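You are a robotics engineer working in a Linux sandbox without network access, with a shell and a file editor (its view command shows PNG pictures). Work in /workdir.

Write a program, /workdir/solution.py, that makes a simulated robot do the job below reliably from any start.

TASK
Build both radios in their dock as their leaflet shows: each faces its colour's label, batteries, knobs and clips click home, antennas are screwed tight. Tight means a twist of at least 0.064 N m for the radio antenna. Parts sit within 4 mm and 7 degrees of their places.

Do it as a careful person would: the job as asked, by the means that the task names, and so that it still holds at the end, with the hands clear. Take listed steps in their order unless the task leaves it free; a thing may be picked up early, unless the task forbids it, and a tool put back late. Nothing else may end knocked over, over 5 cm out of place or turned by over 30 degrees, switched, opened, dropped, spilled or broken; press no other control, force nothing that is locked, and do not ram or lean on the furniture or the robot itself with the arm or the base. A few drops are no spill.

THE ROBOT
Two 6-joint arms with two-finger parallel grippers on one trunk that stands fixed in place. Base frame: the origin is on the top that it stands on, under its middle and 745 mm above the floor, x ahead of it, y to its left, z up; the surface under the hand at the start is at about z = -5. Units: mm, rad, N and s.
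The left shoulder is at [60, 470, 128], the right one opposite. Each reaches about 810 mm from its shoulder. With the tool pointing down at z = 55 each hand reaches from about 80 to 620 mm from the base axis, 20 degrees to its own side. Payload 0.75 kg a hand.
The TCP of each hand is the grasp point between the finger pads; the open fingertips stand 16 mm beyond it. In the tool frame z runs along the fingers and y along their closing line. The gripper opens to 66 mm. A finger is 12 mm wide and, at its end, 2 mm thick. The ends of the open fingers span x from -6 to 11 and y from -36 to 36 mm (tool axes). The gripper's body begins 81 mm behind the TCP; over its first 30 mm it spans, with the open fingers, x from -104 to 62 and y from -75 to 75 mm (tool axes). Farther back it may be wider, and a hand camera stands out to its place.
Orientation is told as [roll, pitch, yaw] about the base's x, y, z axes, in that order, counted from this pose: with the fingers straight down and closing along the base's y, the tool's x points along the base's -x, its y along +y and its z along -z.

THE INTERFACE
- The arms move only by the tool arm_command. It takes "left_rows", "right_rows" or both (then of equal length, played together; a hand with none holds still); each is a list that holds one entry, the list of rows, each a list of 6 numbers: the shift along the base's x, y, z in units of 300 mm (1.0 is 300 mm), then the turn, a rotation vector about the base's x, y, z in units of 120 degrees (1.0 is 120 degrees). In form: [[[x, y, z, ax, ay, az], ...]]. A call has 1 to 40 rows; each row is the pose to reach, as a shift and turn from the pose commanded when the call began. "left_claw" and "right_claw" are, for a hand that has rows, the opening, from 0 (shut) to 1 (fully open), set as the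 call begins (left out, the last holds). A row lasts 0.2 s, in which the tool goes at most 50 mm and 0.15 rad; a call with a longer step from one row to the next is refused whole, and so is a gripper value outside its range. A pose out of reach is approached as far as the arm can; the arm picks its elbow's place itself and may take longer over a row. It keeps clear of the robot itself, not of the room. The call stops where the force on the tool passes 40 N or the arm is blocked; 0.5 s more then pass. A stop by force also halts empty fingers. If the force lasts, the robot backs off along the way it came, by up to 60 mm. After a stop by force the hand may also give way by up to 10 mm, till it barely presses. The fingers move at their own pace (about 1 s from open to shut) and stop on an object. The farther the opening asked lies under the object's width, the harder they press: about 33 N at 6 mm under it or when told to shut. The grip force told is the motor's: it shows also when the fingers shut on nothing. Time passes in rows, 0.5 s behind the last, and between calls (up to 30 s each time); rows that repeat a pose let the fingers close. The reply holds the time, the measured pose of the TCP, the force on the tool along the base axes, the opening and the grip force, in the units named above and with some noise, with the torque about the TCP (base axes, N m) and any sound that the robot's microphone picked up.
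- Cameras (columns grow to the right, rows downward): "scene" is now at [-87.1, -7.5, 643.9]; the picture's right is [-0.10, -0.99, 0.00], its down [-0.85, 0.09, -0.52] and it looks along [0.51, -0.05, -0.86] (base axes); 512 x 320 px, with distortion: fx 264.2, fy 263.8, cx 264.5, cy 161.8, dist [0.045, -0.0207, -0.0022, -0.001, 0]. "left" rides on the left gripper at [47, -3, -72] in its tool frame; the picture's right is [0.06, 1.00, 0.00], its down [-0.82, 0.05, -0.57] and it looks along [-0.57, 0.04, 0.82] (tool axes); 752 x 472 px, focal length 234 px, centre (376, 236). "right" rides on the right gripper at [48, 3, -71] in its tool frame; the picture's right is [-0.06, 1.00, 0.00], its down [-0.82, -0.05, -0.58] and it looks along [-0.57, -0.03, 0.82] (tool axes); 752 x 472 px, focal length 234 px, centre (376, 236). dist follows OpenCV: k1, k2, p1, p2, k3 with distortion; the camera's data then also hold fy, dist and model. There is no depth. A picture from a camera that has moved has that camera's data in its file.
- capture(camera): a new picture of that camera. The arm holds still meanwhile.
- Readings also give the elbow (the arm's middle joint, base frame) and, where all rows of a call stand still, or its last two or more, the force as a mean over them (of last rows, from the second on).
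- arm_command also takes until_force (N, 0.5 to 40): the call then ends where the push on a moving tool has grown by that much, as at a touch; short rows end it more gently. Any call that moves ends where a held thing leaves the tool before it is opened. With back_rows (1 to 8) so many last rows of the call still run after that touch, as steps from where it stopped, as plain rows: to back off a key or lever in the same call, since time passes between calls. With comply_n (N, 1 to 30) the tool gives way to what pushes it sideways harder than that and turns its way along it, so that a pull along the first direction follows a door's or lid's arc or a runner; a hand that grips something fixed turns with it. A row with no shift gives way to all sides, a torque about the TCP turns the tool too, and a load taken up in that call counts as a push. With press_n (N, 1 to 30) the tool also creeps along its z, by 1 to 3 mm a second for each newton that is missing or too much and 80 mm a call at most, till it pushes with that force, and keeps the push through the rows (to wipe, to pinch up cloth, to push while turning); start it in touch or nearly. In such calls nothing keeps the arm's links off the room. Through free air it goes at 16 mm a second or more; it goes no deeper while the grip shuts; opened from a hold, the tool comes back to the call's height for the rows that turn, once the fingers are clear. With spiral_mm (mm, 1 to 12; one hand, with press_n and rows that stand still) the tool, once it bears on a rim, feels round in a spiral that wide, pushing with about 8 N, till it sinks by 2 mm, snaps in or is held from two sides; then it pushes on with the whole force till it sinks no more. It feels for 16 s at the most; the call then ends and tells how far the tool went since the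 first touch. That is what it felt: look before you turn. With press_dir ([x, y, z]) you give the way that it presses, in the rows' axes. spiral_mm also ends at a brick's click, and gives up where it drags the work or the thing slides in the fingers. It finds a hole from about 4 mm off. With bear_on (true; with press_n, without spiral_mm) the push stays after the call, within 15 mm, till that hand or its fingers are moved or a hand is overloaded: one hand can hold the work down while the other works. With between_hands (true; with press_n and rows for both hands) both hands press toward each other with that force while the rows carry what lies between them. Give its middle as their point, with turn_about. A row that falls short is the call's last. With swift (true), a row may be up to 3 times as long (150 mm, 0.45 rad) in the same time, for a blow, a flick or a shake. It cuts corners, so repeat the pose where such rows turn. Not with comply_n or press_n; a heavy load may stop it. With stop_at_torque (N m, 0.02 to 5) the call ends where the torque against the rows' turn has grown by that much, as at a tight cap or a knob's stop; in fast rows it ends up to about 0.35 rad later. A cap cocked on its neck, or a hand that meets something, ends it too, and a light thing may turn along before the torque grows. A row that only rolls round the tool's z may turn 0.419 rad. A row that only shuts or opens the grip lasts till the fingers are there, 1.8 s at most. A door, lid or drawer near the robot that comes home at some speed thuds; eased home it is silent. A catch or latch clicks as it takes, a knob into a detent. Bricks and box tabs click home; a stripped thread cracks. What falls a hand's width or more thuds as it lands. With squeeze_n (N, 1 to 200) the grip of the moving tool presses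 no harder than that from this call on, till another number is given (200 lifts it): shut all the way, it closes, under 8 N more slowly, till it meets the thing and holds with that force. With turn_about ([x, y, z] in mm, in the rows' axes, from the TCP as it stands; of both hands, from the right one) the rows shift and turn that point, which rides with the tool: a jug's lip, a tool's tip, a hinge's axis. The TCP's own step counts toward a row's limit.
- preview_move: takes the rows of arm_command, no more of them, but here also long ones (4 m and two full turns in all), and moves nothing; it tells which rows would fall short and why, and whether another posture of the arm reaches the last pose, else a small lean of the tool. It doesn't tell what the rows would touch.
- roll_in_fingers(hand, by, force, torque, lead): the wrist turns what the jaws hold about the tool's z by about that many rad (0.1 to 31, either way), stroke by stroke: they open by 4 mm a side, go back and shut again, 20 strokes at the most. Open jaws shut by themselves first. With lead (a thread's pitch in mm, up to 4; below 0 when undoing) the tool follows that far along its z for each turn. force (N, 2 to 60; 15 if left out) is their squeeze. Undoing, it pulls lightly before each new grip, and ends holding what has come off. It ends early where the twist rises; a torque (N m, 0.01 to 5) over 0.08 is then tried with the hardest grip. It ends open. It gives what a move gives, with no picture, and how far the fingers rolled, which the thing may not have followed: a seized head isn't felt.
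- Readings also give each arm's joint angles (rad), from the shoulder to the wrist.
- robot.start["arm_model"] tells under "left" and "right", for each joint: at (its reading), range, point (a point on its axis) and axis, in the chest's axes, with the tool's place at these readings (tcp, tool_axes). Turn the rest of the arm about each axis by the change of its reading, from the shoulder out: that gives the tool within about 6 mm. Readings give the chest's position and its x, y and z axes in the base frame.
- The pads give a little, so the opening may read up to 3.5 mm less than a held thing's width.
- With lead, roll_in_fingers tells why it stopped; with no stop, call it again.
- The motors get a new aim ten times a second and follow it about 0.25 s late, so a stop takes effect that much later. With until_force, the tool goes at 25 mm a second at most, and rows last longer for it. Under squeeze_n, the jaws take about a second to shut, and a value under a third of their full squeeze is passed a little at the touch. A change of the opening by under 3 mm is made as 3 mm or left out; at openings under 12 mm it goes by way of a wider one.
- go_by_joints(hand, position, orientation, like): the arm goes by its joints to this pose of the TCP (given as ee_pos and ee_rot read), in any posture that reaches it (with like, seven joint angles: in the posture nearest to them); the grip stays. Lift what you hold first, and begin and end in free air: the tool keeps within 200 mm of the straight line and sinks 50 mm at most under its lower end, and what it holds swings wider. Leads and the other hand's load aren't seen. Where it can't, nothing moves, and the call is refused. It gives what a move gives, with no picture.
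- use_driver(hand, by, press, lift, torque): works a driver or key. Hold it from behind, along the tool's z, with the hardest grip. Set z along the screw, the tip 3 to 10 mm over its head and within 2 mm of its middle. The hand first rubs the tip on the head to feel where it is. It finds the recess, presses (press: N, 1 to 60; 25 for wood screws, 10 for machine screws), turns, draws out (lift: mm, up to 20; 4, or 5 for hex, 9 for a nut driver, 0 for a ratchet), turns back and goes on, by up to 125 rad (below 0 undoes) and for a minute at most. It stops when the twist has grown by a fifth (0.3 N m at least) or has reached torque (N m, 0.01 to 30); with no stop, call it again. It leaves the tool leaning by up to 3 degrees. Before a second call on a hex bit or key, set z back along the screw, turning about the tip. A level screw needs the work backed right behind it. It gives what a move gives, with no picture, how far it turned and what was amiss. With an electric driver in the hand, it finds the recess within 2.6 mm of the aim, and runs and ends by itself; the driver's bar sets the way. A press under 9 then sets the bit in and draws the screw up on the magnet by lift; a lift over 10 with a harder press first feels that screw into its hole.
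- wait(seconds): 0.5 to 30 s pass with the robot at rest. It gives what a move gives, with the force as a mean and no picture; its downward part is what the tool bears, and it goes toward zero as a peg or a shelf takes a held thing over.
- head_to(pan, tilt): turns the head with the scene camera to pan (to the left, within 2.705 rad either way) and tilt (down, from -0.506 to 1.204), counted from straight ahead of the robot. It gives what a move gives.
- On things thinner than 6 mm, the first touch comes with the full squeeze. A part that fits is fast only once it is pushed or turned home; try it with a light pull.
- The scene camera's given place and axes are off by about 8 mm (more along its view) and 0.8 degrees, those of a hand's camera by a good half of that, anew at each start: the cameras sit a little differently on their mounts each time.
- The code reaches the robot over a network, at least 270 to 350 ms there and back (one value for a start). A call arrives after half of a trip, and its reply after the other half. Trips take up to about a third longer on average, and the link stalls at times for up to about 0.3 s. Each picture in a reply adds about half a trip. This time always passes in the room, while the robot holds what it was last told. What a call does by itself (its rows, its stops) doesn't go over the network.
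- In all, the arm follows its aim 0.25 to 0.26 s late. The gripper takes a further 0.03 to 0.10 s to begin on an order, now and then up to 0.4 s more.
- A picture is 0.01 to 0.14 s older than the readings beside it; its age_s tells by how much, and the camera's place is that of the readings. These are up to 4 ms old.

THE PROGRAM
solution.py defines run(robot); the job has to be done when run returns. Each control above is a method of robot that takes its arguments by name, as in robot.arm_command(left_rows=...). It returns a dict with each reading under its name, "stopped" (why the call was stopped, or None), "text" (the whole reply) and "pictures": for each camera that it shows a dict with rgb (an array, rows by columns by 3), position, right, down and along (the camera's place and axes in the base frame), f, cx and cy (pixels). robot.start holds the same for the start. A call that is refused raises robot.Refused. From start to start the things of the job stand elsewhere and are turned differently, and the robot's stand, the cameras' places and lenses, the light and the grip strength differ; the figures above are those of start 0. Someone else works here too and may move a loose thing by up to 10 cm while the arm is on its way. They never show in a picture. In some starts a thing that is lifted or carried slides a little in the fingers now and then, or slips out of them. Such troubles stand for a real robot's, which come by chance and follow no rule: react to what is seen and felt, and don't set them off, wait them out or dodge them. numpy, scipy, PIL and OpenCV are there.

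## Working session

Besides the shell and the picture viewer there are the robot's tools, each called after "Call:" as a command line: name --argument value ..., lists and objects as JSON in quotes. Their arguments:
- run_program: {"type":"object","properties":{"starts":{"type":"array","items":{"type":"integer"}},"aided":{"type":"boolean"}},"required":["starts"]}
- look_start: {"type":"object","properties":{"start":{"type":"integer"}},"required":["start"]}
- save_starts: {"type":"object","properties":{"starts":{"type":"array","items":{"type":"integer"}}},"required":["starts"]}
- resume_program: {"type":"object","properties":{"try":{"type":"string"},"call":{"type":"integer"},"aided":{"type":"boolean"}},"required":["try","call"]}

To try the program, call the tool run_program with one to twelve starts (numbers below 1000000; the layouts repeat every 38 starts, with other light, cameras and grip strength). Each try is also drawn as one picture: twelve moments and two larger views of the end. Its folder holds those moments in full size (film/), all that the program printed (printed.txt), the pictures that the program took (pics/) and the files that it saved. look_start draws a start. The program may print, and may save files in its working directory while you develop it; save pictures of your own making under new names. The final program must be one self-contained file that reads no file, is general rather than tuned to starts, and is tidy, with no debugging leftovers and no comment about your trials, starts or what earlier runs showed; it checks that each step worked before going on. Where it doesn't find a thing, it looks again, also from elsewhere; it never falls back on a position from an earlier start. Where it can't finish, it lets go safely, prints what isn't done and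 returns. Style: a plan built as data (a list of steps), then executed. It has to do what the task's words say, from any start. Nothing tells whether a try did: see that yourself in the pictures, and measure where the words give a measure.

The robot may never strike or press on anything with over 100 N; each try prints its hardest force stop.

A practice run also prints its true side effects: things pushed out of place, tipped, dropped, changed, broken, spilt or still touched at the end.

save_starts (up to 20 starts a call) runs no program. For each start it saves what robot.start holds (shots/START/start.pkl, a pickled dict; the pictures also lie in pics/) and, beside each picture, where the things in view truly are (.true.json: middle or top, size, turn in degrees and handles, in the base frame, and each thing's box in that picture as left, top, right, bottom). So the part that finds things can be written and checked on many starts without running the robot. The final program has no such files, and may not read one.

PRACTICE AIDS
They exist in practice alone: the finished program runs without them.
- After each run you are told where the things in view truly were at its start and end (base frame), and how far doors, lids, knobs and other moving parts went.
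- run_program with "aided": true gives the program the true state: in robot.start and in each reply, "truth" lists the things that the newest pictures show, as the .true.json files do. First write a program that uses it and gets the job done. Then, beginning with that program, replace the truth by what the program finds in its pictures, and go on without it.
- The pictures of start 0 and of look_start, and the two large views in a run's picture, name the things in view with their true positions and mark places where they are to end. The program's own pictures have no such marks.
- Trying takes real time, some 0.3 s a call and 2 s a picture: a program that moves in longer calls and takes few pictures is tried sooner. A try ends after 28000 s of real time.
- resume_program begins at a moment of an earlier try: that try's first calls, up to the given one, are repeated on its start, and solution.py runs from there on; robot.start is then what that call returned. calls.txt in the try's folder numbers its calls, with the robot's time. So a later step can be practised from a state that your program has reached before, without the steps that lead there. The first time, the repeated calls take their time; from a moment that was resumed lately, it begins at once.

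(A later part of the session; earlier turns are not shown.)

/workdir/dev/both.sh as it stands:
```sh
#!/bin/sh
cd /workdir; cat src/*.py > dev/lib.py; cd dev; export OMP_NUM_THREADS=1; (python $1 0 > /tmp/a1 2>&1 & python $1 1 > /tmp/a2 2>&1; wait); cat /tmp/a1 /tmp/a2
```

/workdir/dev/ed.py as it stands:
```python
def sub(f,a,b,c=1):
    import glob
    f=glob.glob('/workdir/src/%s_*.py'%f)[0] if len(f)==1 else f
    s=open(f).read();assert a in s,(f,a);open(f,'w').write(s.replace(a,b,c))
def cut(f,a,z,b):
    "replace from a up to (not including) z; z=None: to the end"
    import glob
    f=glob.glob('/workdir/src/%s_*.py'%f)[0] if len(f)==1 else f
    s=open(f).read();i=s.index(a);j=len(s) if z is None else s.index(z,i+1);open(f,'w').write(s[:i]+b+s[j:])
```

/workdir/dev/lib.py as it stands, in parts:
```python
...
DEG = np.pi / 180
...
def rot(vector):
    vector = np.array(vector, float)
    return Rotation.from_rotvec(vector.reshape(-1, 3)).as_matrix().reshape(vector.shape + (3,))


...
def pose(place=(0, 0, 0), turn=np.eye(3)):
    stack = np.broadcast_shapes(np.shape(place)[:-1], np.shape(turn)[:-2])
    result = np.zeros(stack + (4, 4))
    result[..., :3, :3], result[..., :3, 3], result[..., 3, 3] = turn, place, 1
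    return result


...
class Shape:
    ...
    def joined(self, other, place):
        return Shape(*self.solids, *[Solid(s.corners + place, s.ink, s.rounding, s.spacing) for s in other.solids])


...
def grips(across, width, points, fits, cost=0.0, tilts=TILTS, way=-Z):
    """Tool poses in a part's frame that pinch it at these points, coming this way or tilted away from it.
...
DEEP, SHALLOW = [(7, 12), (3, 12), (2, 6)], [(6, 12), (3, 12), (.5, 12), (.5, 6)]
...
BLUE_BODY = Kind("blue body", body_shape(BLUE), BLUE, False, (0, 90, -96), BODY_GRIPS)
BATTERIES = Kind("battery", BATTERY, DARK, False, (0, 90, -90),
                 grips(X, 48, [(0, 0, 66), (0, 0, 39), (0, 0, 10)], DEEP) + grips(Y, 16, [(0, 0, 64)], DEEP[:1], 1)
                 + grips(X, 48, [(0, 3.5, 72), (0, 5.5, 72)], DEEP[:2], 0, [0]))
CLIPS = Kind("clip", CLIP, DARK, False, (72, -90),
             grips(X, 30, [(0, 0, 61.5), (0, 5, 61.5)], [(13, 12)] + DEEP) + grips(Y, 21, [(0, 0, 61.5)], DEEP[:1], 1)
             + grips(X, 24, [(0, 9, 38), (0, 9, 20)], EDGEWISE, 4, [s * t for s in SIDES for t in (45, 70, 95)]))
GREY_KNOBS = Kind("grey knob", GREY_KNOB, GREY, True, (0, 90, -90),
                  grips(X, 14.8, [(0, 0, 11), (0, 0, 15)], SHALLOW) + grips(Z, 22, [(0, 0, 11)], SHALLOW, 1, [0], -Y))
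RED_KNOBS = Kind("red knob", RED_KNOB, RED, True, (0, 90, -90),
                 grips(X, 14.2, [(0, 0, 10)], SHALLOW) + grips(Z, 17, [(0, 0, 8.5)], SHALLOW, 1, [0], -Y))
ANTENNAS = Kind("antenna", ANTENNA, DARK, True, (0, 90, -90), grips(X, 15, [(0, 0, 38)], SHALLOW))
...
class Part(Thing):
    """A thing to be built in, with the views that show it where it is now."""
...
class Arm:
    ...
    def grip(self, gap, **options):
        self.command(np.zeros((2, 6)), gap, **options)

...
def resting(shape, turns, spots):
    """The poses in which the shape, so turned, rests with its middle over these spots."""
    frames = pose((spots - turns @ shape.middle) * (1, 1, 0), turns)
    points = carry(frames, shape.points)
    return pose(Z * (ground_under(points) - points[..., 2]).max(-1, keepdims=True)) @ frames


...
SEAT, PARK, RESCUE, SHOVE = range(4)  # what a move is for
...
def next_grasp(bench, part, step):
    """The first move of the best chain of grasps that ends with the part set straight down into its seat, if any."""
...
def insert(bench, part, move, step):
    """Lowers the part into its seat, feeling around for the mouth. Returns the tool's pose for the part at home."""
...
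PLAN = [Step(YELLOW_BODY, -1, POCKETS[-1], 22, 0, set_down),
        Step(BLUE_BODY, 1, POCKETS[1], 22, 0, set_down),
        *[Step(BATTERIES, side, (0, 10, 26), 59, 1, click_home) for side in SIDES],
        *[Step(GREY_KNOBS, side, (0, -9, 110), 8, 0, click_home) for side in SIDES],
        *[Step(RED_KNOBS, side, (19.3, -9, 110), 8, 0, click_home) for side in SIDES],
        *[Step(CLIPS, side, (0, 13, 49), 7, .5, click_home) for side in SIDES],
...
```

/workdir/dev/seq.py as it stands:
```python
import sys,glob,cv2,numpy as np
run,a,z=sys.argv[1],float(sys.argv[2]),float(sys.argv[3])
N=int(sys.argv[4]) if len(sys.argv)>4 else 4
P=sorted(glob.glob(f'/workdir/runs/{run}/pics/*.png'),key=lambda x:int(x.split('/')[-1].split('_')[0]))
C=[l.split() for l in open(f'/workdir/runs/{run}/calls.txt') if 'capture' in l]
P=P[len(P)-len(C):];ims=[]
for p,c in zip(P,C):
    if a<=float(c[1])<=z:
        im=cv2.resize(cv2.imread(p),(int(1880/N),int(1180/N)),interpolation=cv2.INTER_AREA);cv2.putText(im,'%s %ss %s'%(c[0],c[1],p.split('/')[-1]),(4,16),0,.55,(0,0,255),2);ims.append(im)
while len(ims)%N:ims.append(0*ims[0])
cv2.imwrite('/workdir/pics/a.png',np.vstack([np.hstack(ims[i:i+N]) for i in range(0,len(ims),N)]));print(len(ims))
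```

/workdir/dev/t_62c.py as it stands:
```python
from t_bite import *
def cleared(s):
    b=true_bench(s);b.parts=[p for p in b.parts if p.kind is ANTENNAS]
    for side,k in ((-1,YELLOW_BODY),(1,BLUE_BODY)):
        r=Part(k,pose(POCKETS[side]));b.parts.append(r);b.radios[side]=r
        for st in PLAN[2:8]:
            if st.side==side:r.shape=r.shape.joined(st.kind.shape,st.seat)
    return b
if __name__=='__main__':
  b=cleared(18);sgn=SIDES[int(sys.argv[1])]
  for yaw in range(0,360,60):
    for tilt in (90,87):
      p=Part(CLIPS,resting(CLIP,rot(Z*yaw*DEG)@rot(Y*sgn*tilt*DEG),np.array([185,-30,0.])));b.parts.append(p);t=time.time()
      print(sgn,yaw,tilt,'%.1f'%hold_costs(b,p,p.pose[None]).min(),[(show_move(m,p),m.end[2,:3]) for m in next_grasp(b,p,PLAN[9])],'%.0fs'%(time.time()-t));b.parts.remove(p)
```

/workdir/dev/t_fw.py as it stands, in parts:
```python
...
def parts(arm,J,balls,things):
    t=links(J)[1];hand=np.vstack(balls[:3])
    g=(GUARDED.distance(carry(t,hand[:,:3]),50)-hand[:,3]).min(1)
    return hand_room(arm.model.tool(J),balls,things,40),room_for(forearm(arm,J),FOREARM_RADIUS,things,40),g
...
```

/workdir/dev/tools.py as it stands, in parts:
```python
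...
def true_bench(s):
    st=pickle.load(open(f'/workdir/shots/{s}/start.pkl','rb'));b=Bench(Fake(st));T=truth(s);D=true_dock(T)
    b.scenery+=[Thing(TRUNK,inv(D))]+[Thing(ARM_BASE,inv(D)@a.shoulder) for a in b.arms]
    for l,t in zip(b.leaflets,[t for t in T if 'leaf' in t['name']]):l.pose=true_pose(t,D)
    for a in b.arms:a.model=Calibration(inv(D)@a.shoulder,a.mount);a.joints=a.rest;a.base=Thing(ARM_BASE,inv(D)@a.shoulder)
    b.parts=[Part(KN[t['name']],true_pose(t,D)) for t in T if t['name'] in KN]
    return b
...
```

```bash
cd /workdir && python - <<'E'
import sys;sys.path.insert(0,'dev')
from ed import *
sub('b','grips(Y, 21, [(0, 0, 61.5)], DEEP[:1], 1)','grips(Y, 21, [(0, 0, 64)], [(4, 12)], 1)')
E
cat > dev/t_62e.py <<'E'
from t_62c import *
CASES=[(CLIPS,9,[Y*90,Y*-90,X*180]),(BATTERIES,3,[Y*90,Y*-90,X*180]),(BLUE_BODY,1,[Y*90,Y*-90,X*90,X*-96]),(GREY_KNOBS,5,[X*180]),(RED_KNOBS,7,[X*180]),(ANTENNAS,11,[X*90,X*0])]
for s in ((18,3),(16,33))[int(sys.argv[1])]:
  for kind,n,tilts in CASES:
    b=true_bench(s);b.parts=[p for p in b.parts if p.kind is ANTENNAS]
    for st in PLAN[:n]:
        if st.side in b.radios:r=b.radios[st.side];r.shape=r.shape.joined(st.kind.shape,st.seat)
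        else:r=Part(st.kind,pose(st.seat));b.parts.append(r);b.radios[st.side]=r
    for tilt in tilts:
      for yaw,spot in ((40,(200,-30,0.)),(250,(-220,10,0.))):
        p=Part(kind,resting(kind.shape,rot(Z*yaw*DEG)@rot(tilt*DEG),np.array(spot)));b.parts.append(p);t=time.time();o=[]
        for k in range(7):
            ms=next_grasp(b,p,PLAN[n])
            if not ms:o.append('NONE');break
            m=ms[0];o.append('%s%.0f/%.0f>%s'%(m.arm.name[0],m.grip.width,m.cost,'seat' if m.purpose==SEAT else '%.0f'%(np.arccos(m.end[2,2]*.99999)/DEG)));p.pose=m.end
            if m.purpose==SEAT:break
        print(s,kind.name,tilt,yaw,*o,'%.0fs'%(time.time()-t),flush=True);b.parts.remove(p)
E
time sh dev/both.sh t_62e.py
```

```text
18 clip [ 0. 90.  0.] 40 r21/2>0 r30/6>seat 1s
18 clip [ 0. 90.  0.] 250 l21/2>90 r21/4>0 r30/5>seat 2s
18 clip [ -0. -90.  -0.] 40 r21/4>0 r30/5>seat 1s
18 clip [ -0. -90.  -0.] 250 l21/2>90 r21/3>0 r30/5>seat 2s
18 clip [180.   0.   0.] 40 NONE 7s
18 clip [180.   0.   0.] 250 NONE 7s
18 battery [ 0. 90.  0.] 40 r16/2>0 r48/2>seat 1s
18 battery [ 0. 90.  0.] 250 l16/2>0 r48/2>seat 1s
18 battery [ -0. -90.  -0.] 40 r16/4>0 r48/2>seat 1s
18 battery [ -0. -90.  -0.] 250 l16/2>0 r48/2>seat 1s
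18 battery [180.   0.   0.] 40 r48/4>90 r48/4>0 r48/2>seat 11s
18 battery [180.   0.   0.] 250 r48/6>90 r48/4>0 r48/2>seat 9s
18 blue body [ 0. 90.  0.] 40 r22/2>0 r22/1>seat 1s
18 blue body [ 0. 90.  0.] 250 l22/2>0 r22/1>seat 1s
18 blue body [ -0. -90.  -0.] 40 r22/3>0 r22/1>seat 1s
18 blue body [ -0. -90.  -0.] 250 l22/3>0 r22/1>seat 1s
18 blue body [90.  0.  0.] 40 r56/4>0 r22/1>seat 1s
18 blue body [90.  0.  0.] 250 l56/4>0 l22/1>0 r22/1>seat 2s
18 blue body [-96.  -0.  -0.] 40 r56/2>0 r22/1>seat 1s
18 blue body [-96.  -0.  -0.] 250 r56/4>0 r22/1>seat 1s
18 grey knob [180.   0.   0.] 40 r15/5>90 r15/5>0 r15/1>seat 2s
18 grey knob [180.   0.   0.] 250 l15/5>90 l15/6>0 r15/4>seat 2s
18 red knob [180.   0.   0.] 40 r14/6>90 r14/6>0 r14/2>seat 1s
18 red knob [180.   0.   0.] 250 l14/6>90 l14/6>0 r14/4>seat 1s
18 antenna [90.  0.  0.] 40 r15/5>0 r15/1>seat 1s
18 antenna [90.  0.  0.] 250 l15/3>90 r15/6>0 r15/1>seat 1s
18 antenna [0. 0. 0.] 40 r15/1>seat 0s
18 antenna [0. 0. 0.] 250 l15/1>0 r15/1>seat 1s
3 clip [ 0. 90.  0.] 40 r21/2>0 r30/5>seat 1s
3 clip [ 0. 90.  0.] 250 l21/3>0 l30/5>seat 1s
3 clip [ -0. -90.  -0.] 40 l21/5>0 l30/5>seat 1s
3 clip [ -0. -90.  -0.] 250 l21/3>0 l30/5>seat 1s
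3 clip [180.   0.   0.] 40 r30/18>72 l30/3>0 l30/5>seat 3s
3 clip [180.   0.   0.] 250 NONE 7s
3 battery [ 0. 90.  0.] 40 r16/3>0 l48/3>seat 1s
3 battery [ 0. 90.  0.] 250 l16/3>0 l48/2>seat 1s
3 battery [ -0. -90.  -0.] 40 r16/3>0 l48/2>seat 1s
3 battery [ -0. -90.  -0.] 250 l16/3>0 l48/2>seat 1s
3 battery [180.   0.   0.] 40 r48/6>90 l48/5>0 l48/2>seat 3s
3 battery [180.   0.   0.] 250 l48/5>90 l48/3>0 l48/2>seat 9s
3 blue body [ 0. 90.  0.] 40 r22/2>0 r22/1>seat 1s
3 blue body [ 0. 90.  0.] 250 l22/3>0 l22/1>seat 1s
3 blue body [ -0. -90.  -0.] 40 r22/3>0 r22/1>seat 1s
3 blue body [ -0. -90.  -0.] 250 l22/3>0 l22/1>seat 1s
3 blue body [90.  0.  0.] 40 r56/3>0 r22/1>seat 1s
3 blue body [90.  0.  0.] 250 l56/4>0 l22/1>seat 1s
3 blue body [-96.  -0.  -0.] 40 r56/3>0 r22/1>seat 1s
3 blue body [-96.  -0.  -0.] 250 l56/3>0 l22/1>seat 1s
3 grey knob [180.   0.   0.] 40 r15/5>90 r15/5>0 r15/1>seat 3s
3 grey knob [180.   0.   0.] 250 l15/6>90 l15/5>0 l15/1>seat 2s
3 red knob [180.   0.   0.] 40 r14/6>90 r14/6>0 r14/2>seat 1s
3 red knob [180.   0.   0.] 250 l14/6>90 l14/3>90 l14/6>0 l14/2>seat 2s
3 antenna [90.  0.  0.] 40 r15/6>0 l15/1>seat 1s
3 antenna [90.  0.  0.] 250 l15/3>90 l15/4>0 l15/1>seat 1s
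3 antenna [0. 0. 0.] 40 r15/1>0 l15/2>seat 1s
3 antenna [0. 0. 0.] 250 l15/1>seat 0s
16 clip [ 0. 90.  0.] 40 r21/2>0 r30/5>seat 1s
16 clip [ 0. 90.  0.] 250 l21/3>0 l30/5>seat 1s
16 clip [ -0. -90.  -0.] 40 r21/4>0 r30/5>seat 1s
16 clip [ -0. -90.  -0.] 250 l21/3>0 l30/5>seat 1s
16 clip [180.   0.   0.] 40 NONE 7s
16 clip [180.   0.   0.] 250 NONE 7s
16 battery [ 0. 90.  0.] 40 r16/2>0 r48/2>seat 1s
16 battery [ 0. 90.  0.] 250 l16/3>0 r48/2>seat 1s
16 battery [ -0. -90.  -0.] 40 r16/4>0 r48/2>seat 1s
16 battery [ -0. -90.  -0.] 250 l16/3>0 r48/3>seat 1s
16 battery [180.   0.   0.] 40 r48/5>90 r48/4>0 r48/2>seat 3s
16 battery [180.   0.   0.] 250 l48/6>90 l48/6>0 r48/3>seat 10s
16 blue body [ 0. 90.  0.] 40 r22/2>0 r22/1>seat 1s
16 blue body [ 0. 90.  0.] 250 l22/3>0 l22/1>seat 1s
16 blue body [ -0. -90.  -0.] 40 r22/3>0 r22/1>seat 1s
16 blue body [ -0. -90.  -0.] 250 l22/3>0 l22/1>seat 1s
16 blue body [90.  0.  0.] 40 r56/3>0 r22/1>seat 1s
16 blue body [90.  0.  0.] 250 l56/4>0 l22/1>seat 1s
16 blue body [-96.  -0.  -0.] 40 r56/3>0 r22/1>seat 1s
16 blue body [-96.  -0.  -0.] 250 l56/3>0 l22/1>seat 1s
16 grey knob [180.   0.   0.] 40 r15/5>90 r15/5>0 r15/1>seat 3s
16 grey knob [180.   0.   0.] 250 l15/5>90 l15/5>0 l15/1>seat 3s
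16 red knob [180.   0.   0.] 40 r14/6>90 r14/6>0 r14/2>seat 2s
16 red knob [180.   0.   0.] 250 l14/6>90 l14/6>0 l14/2>seat 1s
16 antenna [90.  0.  0.] 40 r15/4>0 r15/1>seat 1s
16 antenna [90.  0.  0.] 250 l15/3>90 l15/4>0 l15/1>seat 1s
16 antenna [0. 0. 0.] 40 r15/1>seat 0s
16 antenna [0. 0. 0.] 250 l15/1>seat 0s
33 clip [ 0. 90.  0.] 40 r21/2>0 r30/5>seat 1s
33 clip [ 0. 90.  0.] 250 l21/2>90 r21/6>0 r30/5>seat 2s
33 clip [ -0. -90.  -0.] 40 r21/4>0 r30/5>seat 1s
33 clip [ -0. -90.  -0.] 250 l21/2>90 r21/2>0 r30/5>seat 2s
33 clip [180.   0.   0.] 40 NONE 7s
33 clip [180.   0.   0.] 250 NONE 6s
33 battery [ 0. 90.  0.] 40 r16/2>0 r48/2>seat 1s
33 battery [ 0. 90.  0.] 250 l16/2>0 r48/3>seat 1s
33 battery [ -0. -90.  -0.] 40 r16/4>0 r48/2>seat 1s
33 battery [ -0. -90.  -0.] 250 l16/2>0 r48/2>seat 1s
33 battery [180.   0.   0.] 40 r48/4>90 r48/3>0 r48/2>seat 10s
33 battery [180.   0.   0.] 250 l48/4>90 l48/4>0 l48/1>0 r48/2>seat 11s
33 blue body [ 0. 90.  0.] 40 r22/2>0 r22/1>seat 1s
33 blue body [ 0. 90.  0.] 250 l22/2>0 l22/1>seat 1s
33 blue body [ -0. -90.  -0.] 40 r22/3>0 r22/1>seat 1s
33 blue body [ -0. -90.  -0.] 250 l22/3>0 r22/2>seat 1s
33 blue body [90.  0.  0.] 40 r56/3>0 r22/1>seat 1s
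33 blue body [90.  0.  0.] 250 l56/4>0 l22/1>seat 1s
33 blue body [-96.  -0.  -0.] 40 r56/2>0 r22/1>seat 1s
33 blue body [-96.  -0.  -0.] 250 l56/3>0 l22/1>seat 1s
33 grey knob [180.   0.   0.] 40 r15/4>90 r15/5>0 r15/2>seat 3s
33 grey knob [180.   0.   0.] 250 l15/5>90 l15/6>0 r15/2>seat 2s
33 red knob [180.   0.   0.] 40 r14/6>90 r14/6>0 r14/2>seat 1s
33 red knob [180.   0.   0.] 250 l14/6>90 l14/6>0 l14/2>0 r14/2>seat 2s
33 antenna [90.  0.  0.] 40 r15/4>0 r15/1>seat 1s
33 antenna [90.  0.  0.] 250 l15/3>90 l15/4>0 l15/1>seat 1s
33 antenna [0. 0. 0.] 40 r15/1>seat 0s
33 antenna [0. 0. 0.] 250 l15/1>seat 0s
real	1m59.695s
user	3m49.024s
sys	0m1.944s
```

```bash
cd /workdir && grep -n "64)\], \[(4, 12)\]\|(45, 70, 95" src/b_shapes.py; grep -v "arm_command$\|capture$" runs/062_start7626/calls.txt runs/062_start7636/calls.txt runs/062_start7674/calls.txt | head; python dev/seq.py 062_start7626 175 640 7; sed -n '/^class Solid/,/^def box/p' src/a_geometry.py;  sed -n '/^class Shape/,$p' src/a_geometry.py
```

```text
118:             grips(X, 30, [(0, 0, 61.5), (0, 5, 61.5)], [(13, 12)] + DEEP) + grips(Y, 21, [(0, 0, 64)], [(4, 12)], 1)
119:             + grips(X, 24, [(0, 9, 38), (0, 9, 20)], EDGEWISE, 4, [s * t for s in SIDES for t in (45, 70, 95)]))
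35
class Solid:
    """A convex piece: the hull of some corners, grown by a rounding."""

    def __init__(self, corners, ink=NONE, rounding=0.0, spacing=2.5):
        self.corners, self.ink, self.rounding, self.spacing = np.array(corners, float), ink, rounding, spacing
        hull = ConvexHull(self.corners)
        planes = hull.equations[np.unique(hull.equations.round(3) + 0.0, axis=0, return_index=True)[1]]
        self.normals, self.offsets = planes[:, :3], planes[:, 3] - rounding
        edges = {}
        for i, near in enumerate(hull.neighbors):
            for j in near:
                one, other = hull.equations[i, :3], hull.equations[j, :3]
                if i < j and one @ other < 0.9999:
                    edges[tuple(sorted(set(hull.simplices[i]) & set(hull.simplices[j])))] = one, other
        samples = []
        for (i, j), (one, other) in sorted(edges.items()):
            a, run = self.corners[i], self.corners[j] - self.corners[i]
            count = int(length(run) / spacing + 0.73)
            samples += [(a + run * (k + .5) / count, run / count, one, other) for k in range(count)]
        self.samples = np.array(samples).reshape(-1, 4, 3)

    def distance(self, columns):
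        return (self.normals @ columns + self.offsets[:, None]).max(0)

    def entry(self, eye, points):
        """At what share of the way from the eye to each point the piece begins (inf: missed)."""
        slope, height = (points - eye) @ self.normals.T, self.normals @ eye + self.offsets
        cut = -height / np.where(np.abs(slope) < 1e-9, 1e-9, slope)
        near, far = np.where(slope < 0, cut, 0).max(1), np.where(slope >= 0, cut, np.inf).min(1)
        return np.where(near < far, near, np.inf)

    def outline(self, eye):
        """Points of the outline as seen from the eye, the way out of it at each, and the angle that each spans."""
        point, run, one, other = self.samples.transpose(1, 0, 2)
        ray = point - eye
        rim = ((ray * one).sum(1) + self.rounding) * ((ray * other).sum(1) + self.rounding) < 0
        across = np.cross(run[rim], ray[rim])
        out = unit(across) * np.sign((across * (one + other)[rim]).sum(1))[:, None]
        return point[rim] + self.rounding * out, out, length(across) / length(ray[rim]) ** 2


def box(x, y, z, ink=NONE, rounding=0.0, spacing=2.5):
class Shape:
    """Solids that form one rigid thing, with points spread over its edges."""

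    def __init__(self, *solids):
        self.solids = solids
        rims = np.vstack([s.samples[:, 0] + s.rounding * unit(s.samples[:, 2] + s.samples[:, 3]) for s in solids])
        self.points = rims[np.unique(np.round(rims / 4.5), axis=0, return_index=True)[1]]
        self.low = np.min([s.corners.min(0) - s.rounding for s in solids], 0)
        self.high = np.max([s.corners.max(0) + s.rounding for s in solids], 0)
        self.middle, self.radius = (self.low + self.high) / 2, length(self.high - self.low) / 2

    def joined(self, other, place):
        return Shape(*self.solids, *[Solid(s.corners + place, s.ink, s.rounding, s.spacing) for s in other.solids])


class Thing:
    """A shape at a pose."""

    def __init__(self, shape, frame=np.eye(4)):
        self.shape, self.pose = shape, frame

    @property
    def middle(self):
        return carry(self.pose, self.shape.middle)

    def distance(self, points, within=np.inf):
        """How far the points are from the thing; beyond `within` a lower bound will do."""
        back, half = inv(self.pose), (self.shape.high - self.shape.low)[:, None] / 2
        local = back[:3, :3] @ np.reshape(points, (-1, 3)).T + back[:3, 3:]
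        bound = np.sqrt((np.maximum(np.abs(local - self.shape.middle[:, None]) - half, 0) ** 2).sum(0))
        near = np.flatnonzero(bound <= within)
        exact = np.min([solid.distance(local[:, near]) for solid in self.shape.solids], 0)
        bound[near] = np.where(bound[near] > 0, np.maximum(exact, bound[near]), exact)
        return bound.reshape(np.shape(points)[:-1])

    def meets(self, eye, points):
        """For each solid: which rays from the eye through the points pass near, its ink and its entry on them."""
        ray, centre = unit(points - eye), self.middle - eye
        near = np.flatnonzero(centre @ centre - np.maximum(ray @ centre, 0) ** 2 < self.shape.radius ** 2)
        if len(near):
            back = inv(self.pose)
            eye, local = carry(back, eye), carry(back, points[near])
            for solid in self.shape.solids:
                yield near, solid.ink, solid.entry(eye, local)


def in_sight(eye, point, things):
    return all(entry[0] > 1 for thing in things for _, _, entry in thing.meets(eye, point[None]))


def trace(*what):  # DEBUG
    print(*["(" + " ".join("%g" % (round(x, 1) + 0) for x in w) + ")" if isinstance(w, np.ndarray) else round(w, 2) if isinstance(w, float) else w for w in what], file=open("trace.txt", "a"))  # DEBUG
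```

View /workdir/pics/a.png

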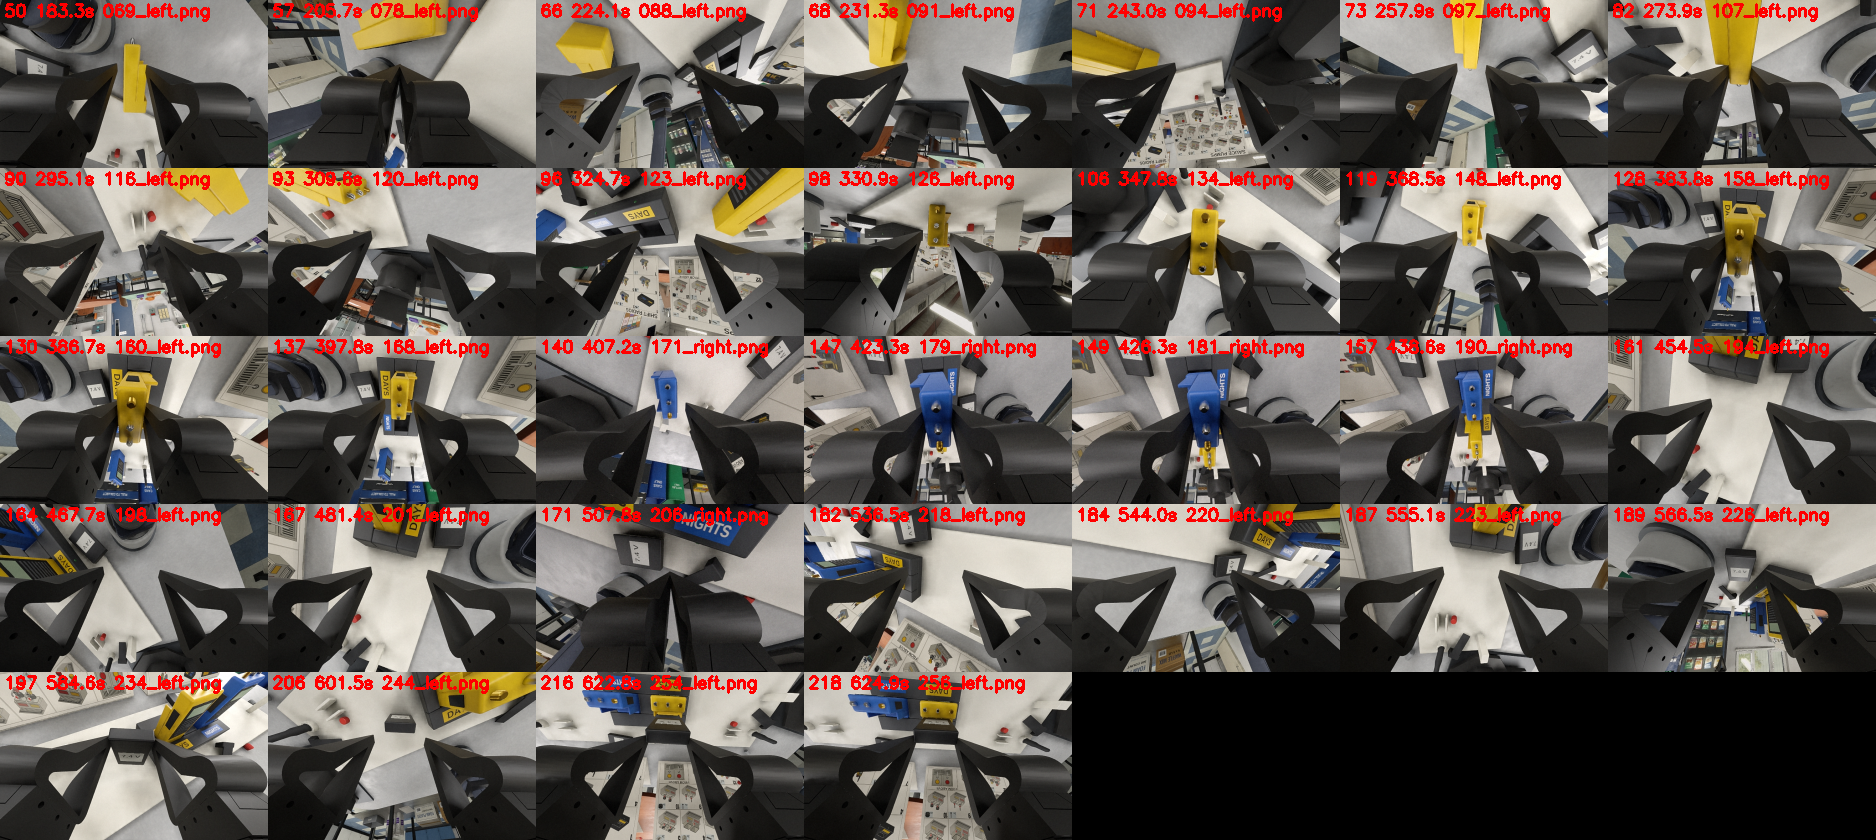

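```bash
cd /workdir; ls src dev | head -150; wc -l src/*.py; free -m
```

```text
dev:
both.sh
cal0.py
calib.pkl
clean.sh
crops.py
ed.py
final_041.py.txt
final_042.py.txt
final_045.py.txt
final_046.py.txt
final_047.py.txt
final_055.py.txt
final_062.py.txt
fing0.py
kin0.py
lib.py
lib0.py
mk.sh
mk0.sh
model0.py
mont.py
plot.py
probe.py.txt
rep.sh
rep2.sh
rs.sh
seq.py
src_042
src_055
src_062
t_13.py
t_14.py
t_21.py
t_25.py
t_29.py
t_30.py
t_36.py
t_36b.py
t_36c.py
t_48.py
t_48b.py
t_48c.py
t_48d.py
t_48e.py
t_48f.py
t_48g.py
t_48h.py
t_48i.py
t_58.py
t_59.py
t_60.py
t_61.py
t_62.py
t_62b.py
t_62c.py
t_62d.py
t_62e.py
t_a.py
t_ant.py
t_bat.py
t_bite.py
t_cmd.py
t_conf.py
t_d18.py
t_det.py
t_early.py
t_fit.py
t_fv.py
t_fw.py
t_g.py
t_g2.py
t_g3.py
t_g4.py
t_g5.py
t_g6.py
t_g7.py
t_gc.py
t_gc2.py
t_gd.py
t_gd2.py
t_gd3.py
t_hk.py
t_inhand.py
t_ins.py
t_k.py
t_l.py
t_l2.py
t_last.py
t_lay.py
t_leaf.py
t_leaf2.py
t_leaf3.py
t_m.py
t_mem.py
t_mkb.py
t_mv.py
t_n.py
t_n2.py
t_nk.py
t_nk2.py
t_nk3.py
t_nk4.py
t_nk5.py
t_o.py
t_om.py
t_p.py
t_pl.py
t_pl2.py
t_pl3.py
t_plan.py
t_q.py
t_r.py
t_rec.py
t_ref.py
t_reg.py
t_sag.py
t_sat.py
t_self.py
t_sk.py
t_sk2.py
t_sk3.py
t_slip.py
t_slip2.py
t_stroke.py
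t_u.py
t_ub.py
t_un.py
t_un2.py
t_v.py
t_w.py
t_way.py
tab.py
tools.py
top.py
un.py
vis0.py
vs.py
x1.py
x2.py
x_aid.py
x_bite.py
x_drop.py
x_guard.py
x_nook.py
x_short.py
x_stroke.py
x_survey.py
x_weak.py

   203 src/a_geometry.py
   137 src/b_shapes.py
   227 src/c_vision.py
   237 src/d_arm.py
   156 src/e_room.py
   270 src/f_finding.py
   372 src/g_bench.py
   195 src/h_planning.py
   262 src/i_skills.py
   117 src/j_job.py
  2176 total
               total        used        free      shared  buff/cache   available
Mem:            3983         338        3567          13         313        3645
Swap:              0           0           0
```

```bash
cd /workdir; cat src/h_planning.py
```

```text
# ---------------------------------------------------------------- choosing grasps

REGRASP_COST = 12.0
SPINS = spin(Z * np.arange(0, 360, 15)[:, None] * DEG)
SPOTS = [(x, y, 0) for x in range(-350, 351, 25) for y in range(-90, 111, 20)]
HOOKS = [pose((s * 325, -30, 7), rot(Z * turn)) @ pose(Y * 2) for s in SIDES for turn in (0, np.pi)]
SKEW_ANGLES = np.array(list(itertools.product(range(-24, 25, 6), (-8, 0, 8), range(-18, 19, 6)))) * DEG
SKEWS = pose(PINCH, rot(SKEW_ANGLES)) @ pose(-PINCH)
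PAD = np.array([(x, 0, TIP_Z - depth) for x in (-2, PAD_X, 9) for depth in range(16)])
PAD_CORE = PAD[(PAD[:, 0] == PAD_X) & (PAD[:, 2] <= TIP_Z - 3)]  # where a pad has a sure hold
SEAT, PARK, RESCUE, SHOVE = range(4)  # what a move is for
Move = namedtuple("Move", "cost arm grip start end purpose")


def likenesses(kind, frame):
    """The poses in which a part fills the same room as in this one; the first has a round part's x level."""
    if not kind.round:
        return frame[None]
    axis = frame[:3, 2]
    across = unit(np.cross(Z if abs(axis[2]) < .98 else Y, axis))
    return pose(frame[:3, 3], np.stack([across, np.cross(axis, across), axis], 1)) @ SPINS


def parking_poses(bench, part, count, rests):
    """Free places where a part can be put down, tilted as in one of the rests; the same ones are tried each time."""
    dice, shape, things = np.random.default_rng(count), part.shape, bench.things(part)
    between_arms = [(x, y, z) for x in range(-60, 61, 20) for y, z in ((-88, 0), (-165, TABLE_Z), (-200, TABLE_Z))]
    turns = dice.choice(SPINS[:, :3, :3], 8 * count) @ dice.choice(rests, 8 * count)
    frames = resting(shape, turns, dice.choice(SPOTS + between_arms * 4, 8 * count))
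    points = carry(frames, shape.points)
    on_board = BOARD.distance(points * (1, 1, 0) - 5 * Z)
    level = ((on_board < -3).all(1) | (on_board > 10).all(1)) & (ground_under(points) <= 0).all(1)
    return frames[level & (room_for(points + Z * 12, 0, things, 11) >= 11)][:count]


def access_costs(bench, arm, tools, width, opening, part):
    """For each tool pose, how awkward it is to come open along the fingers and leave shut upward; inf if impossible."""
    costs = np.full(len(tools), np.inf)
    alive = np.flatnonzero(within_limits(arm.model.joints(tools))) if len(tools) else []
    if not len(alive):
        return costs
    tools, things = tools[alive], bench.things(part)
    away = arm.eased(np.array([backed(tools, 20), backed(tools, STAND_OFF), lifted(tools, LIFT)]))
    joints = arm.model.joints(np.array([tools, *away]))
    room = np.where(within_limits(joints).all(0) & (np.abs(joints - joints[0]).max((0, 2)) < .8), 8.0, 0)
    for station, gap in ((0, opening), (0, width), (1, opening), (2, opening), (3, width)):
        free = room > 1
        if free.any():
            room[free] = np.minimum(room[free], arm_room(arm, joints[station, free], hand_balls(gap), things, 8))
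    slack = np.maximum(np.minimum(joints - LOWEST, HIGHEST - joints).min((0, 2)), 0)
    awkward = 5 / np.maximum(room - .7, .1) + .15 / (slack + .08) + (1 + tools[:, 2, 2]) * 2 + 1 / joints[0, :, 2] ** 2
    for barred in bench.barred:
        awkward += 20 * np.exp(-length(change(barred, tools) / np.repeat([90, .3], 3)) ** 2)
    costs[alive] = np.where((room > 1) & (awkward < 40), awkward, np.inf)
    return costs


def hold_costs(bench, part, frames, lean=78):
    """The cost of holding the part at each pose, with each arm, by each grip; the tool leans so far at most."""
    poses, widths, openings, own_costs = (np.array(column) for column in zip(*part.kind.grips))
    tools = frames[:, None] @ poses
    usable = (-tools[..., 2, 2] > np.cos(lean * DEG)) & (np.abs(tools[..., 2, 1]) < (.3 if part.kind.round else .75))
    costs = np.full((len(frames), 2, len(poses)), np.inf)
    for (k, arm), (width, opening) in itertools.product(enumerate(bench.arms), set(zip(widths, openings))):
        chosen = usable & (widths == width) & (openings == opening)
        costs[:, k][chosen] = access_costs(bench, arm, tools[chosen], width, opening, part)
    return costs + own_costs + 4 * np.abs(tools[:, None, :, 2, 1])


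def next_grasp(bench, part, step):
    """The first move of the best chain of grasps that ends with the part set straight down into its seat, if any."""
    starts, goals = likenesses(part.kind, part.pose), likenesses(part.kind, bench.seat(step))
    taking, seating = hold_costs(bench, part, starts), 3 * hold_costs(bench, part, goals, 8)
    if not np.isfinite(taking).any():
        return []
    over_mouth = lifted(goals, step.mouth + 8)[:, None] @ [grip.pose for grip in part.kind.grips]
    stretch = np.stack([LOWEST[2] + .08 - arm.model.joints(over_mouth)[..., 2] for arm in bench.arms], 1).clip(0)
    rests = [rot(X * tilt * DEG) for tilt in part.kind.rests[:1] * 2 + part.kind.rests]
    if abs(part.pose[2, 0]) > .98 and not part.kind.round:
        rests.append(part.pose[:3, :3])
    hooks = [hook for hook in HOOKS if part.kind is CLIPS and bench.is_free(part, hook)]
    for count, most_stretch in ((0, .04), (120, .04), (600, .2)):
        finishing = np.where(stretch < most_stretch, seating + 400 * stretch, np.inf)
        ends, leaving = goals, finishing
        if count:
            stops = np.array([*parking_poses(bench, part, count, rests), *hooks])
            ends, stopping = np.concatenate([goals, stops]), hold_costs(bench, part, stops)
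            for _ in range(4):
                onward = (stopping + leaving.min(0)).min((1, 2), keepdims=True)
                leaving = np.concatenate([finishing, stopping + onward + REGRASP_COST])
            leaving[len(goals):] += (length(stops[:, :3, 3] - part.middle) / 80)[:, None, None]
        totals = taking.min(0) + leaving.min(0)
        if np.isfinite(totals).any():
            a, g = np.unravel_index(totals.argmin(), totals.shape)
            start, end, grip = taking[:, a, g].argmin(), leaving[:, a, g].argmin(), part.kind.grips[g]
            purpose = SEAT if end < len(goals) else PARK
            return [Move(taking[start, a, g], bench.arms[a], grip, starts[start], ends[end], purpose)]
    return []


def cramp(bench, part, frames):
    """How hard it is to take the part at each of these poses."""
    return np.minimum(np.sort(hold_costs(bench, part, frames).reshape(len(frames), -1))[:, :12], 40).mean(1)


def remoteness(spots):
    """A cost for lying far from the open middle of either half of the board."""
    return length(np.abs(spots[..., :2]) - (200, 0)) / 40


def open_places(bench, part, frame):
    """Poses in which the part lies as in this one, but in the open, and what each costs."""
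    stops = parking_poses(bench, part, 60, [frame[:3, :3]])
    spots = carry(stops, [part.shape.middle])[:, 0]
    return stops, cramp(bench, part, stops) + length(spots - part.middle) / 80 + remoteness(spots)


def way_out(bench, part, move):
    """Where a part is put down after its move has failed: where it was, unless that is hemmed in or off the board."""
    if move.purpose != RESCUE and ground_under(carry(move.start, part.shape.points)).min() >= 0:
        return move.start
    stops, costs = open_places(bench, part, move.start)
    costs += access_costs(bench, move.arm, stops @ move.grip.pose, move.grip.width, move.grip.opening, part)
    return stops[costs.argmin()] if np.isfinite(costs).any() else move.start


def fit_costs(part, tools, width, opening):
    """For each tool pose, how narrowly the open pads pass the part; inf if they graze it or one of them misses it."""
    passing, shut = (np.array([part.distance(carry(tools, points + s * Y * gap / 2)).min(1) for s in SIDES])
                     for points, gap in ((PAD, opening), (PAD_CORE, width - 4)))
    play = passing.min(0)
    return np.where((play > 2) & (shut.max(0) < 0), 18 / np.clip(play, 2, 6), np.inf)


def rescues(bench, part):
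    """Moves that take a hemmed-in part askew and put it down in the open, lying as it does."""
    frames, (stops, onward) = likenesses(part.kind, part.pose), open_places(bench, part, part.pose)
    for width, opening in {grip[1:3] for grip in part.kind.grips}:
        poses = np.concatenate([grip.pose @ SKEWS for grip in part.kind.grips if grip[1:3] == (width, opening)])
        own_costs = np.resize(15 * length(SKEW_ANGLES), len(poses)) + fit_costs(part, part.pose @ poses, width, opening)
        tools, own_costs = (frames[:, None] @ poses).reshape(-1, 4, 4), np.tile(own_costs + width / 8, len(frames))
        usable = (np.abs(tools[:, 2, 1]) < .45) & (tools[:, 2, 2] < -.5) & (own_costs < np.inf)
        tools, own_costs = tools[usable], own_costs[usable]
        for arm in bench.arms:
            costs = own_costs + access_costs(bench, arm, tools, width, opening, part)
            for k in np.argsort(costs)[:min(np.isfinite(costs).sum(), 8)]:
                grip = Grip(inv(part.pose) @ tools[k], width, opening, 0)
                ending = onward + access_costs(bench, arm, stops @ grip.pose, width, opening, part)
                yield Move(costs[k] + ending.min() / 2, arm, grip, part.pose, stops[ending.argmin()], RESCUE)


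def shoves(bench, part):
    """Moves by which the shut fingers can push a hemmed-in part; the freer it comes, the less they cost."""
    things, points = bench.things(part), carry(part.pose, part.shape.points)
    bottom, count = points[:, 2].min(), 1500
    upper = points[points[:, 2] > bottom + 7]  # what the fingertips do not pass over
    centre = upper.mean(0)
    foot = min((arm.base.pose[:2, 3] for arm in bench.arms), key=lambda foot: length(foot - centre[:2]))
    for heading in range(0, 360, 20):
        ahead, aside, _ = rot(Z * heading * DEG).T
        behind = np.max((centre - upper) @ ahead - 3 * np.maximum(np.abs((centre - upper) @ aside) - 5, 0))
        tips = centre * (1, 1, 0) + ((behind, bottom) + DICE.uniform((4, 5), (20, 9), (count, 2))) @ [-ahead, Z]
        leans = rot(DICE.normal(size=(count, 3)) * (.45, .45, 0))
        turns = leans @ rot(Z * DICE.uniform(-np.pi, np.pi, (count, 1))) @ DOWN
        tools = (pose(tips, turns) @ pose((-PAD_X, 0, -TIP_Z)))[turns[:, 2, 2] < -.5]
        starting = [access_costs(bench, arm, tools, 0, 0, None) for arm in bench.arms]
        for distance in (33, 58, 90) if np.isfinite(starting).any() else ():
            way = pose(np.linspace(0, distance, 9)[:, None] * ahead)
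            swept, end = carry(way, points + 6 * Z), carry(way[-1], centre)
            room = np.stack([room_for(swept, 0, [thing], 4) for thing in things], 1)
            from_foot = np.minimum(length(way[:, :2, 3] + centre[:2] - foot), 190)
            jams = (room < np.minimum(room[0] - 1, 2)).any()
            if (jams and distance > 33) or from_foot.min() < from_foot[0] - 2:
                break
            cost = cramp(bench, part, likenesses(part.kind, way[-2] @ part.pose)[:1])[0] + distance / 20 + 60 * jams
            cost += 18 * (ground_under(end) < bottom - 5) + remoteness(end) + (from_foot[0] - from_foot[-1]) / 5
            for arm, costs in zip(bench.arms, starting):
                best = np.argsort(costs)[:60]
                pushing = sum(access_costs(bench, arm, way[k] @ tools[best], 0, 0, part) for k in (2, 5, 8))
                totals = cost + costs[best] + pushing / 2
                grip = Grip(inv(part.pose) @ tools[best[totals.argmin()]], 0, 0, 0)
                yield Move(totals.min(), arm, grip, part.pose, way[-1] @ part.pose, SHOVE)


def next_move(bench, part, step):
    """An easy grasp if there is one; else the least awkward of a grasp, a rescue and a shove."""
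    moves = next_grasp(bench, part, step)
    if not moves or moves[0].cost > 16:
        moves += [move for move in (*rescues(bench, part), *shoves(bench, part)) if move.cost < np.inf]
    if not moves:
        bench.forget(part)
        raise Setback("there is no way to take the " + part.kind.name)
    return min(moves, key=lambda move: move.cost)
```

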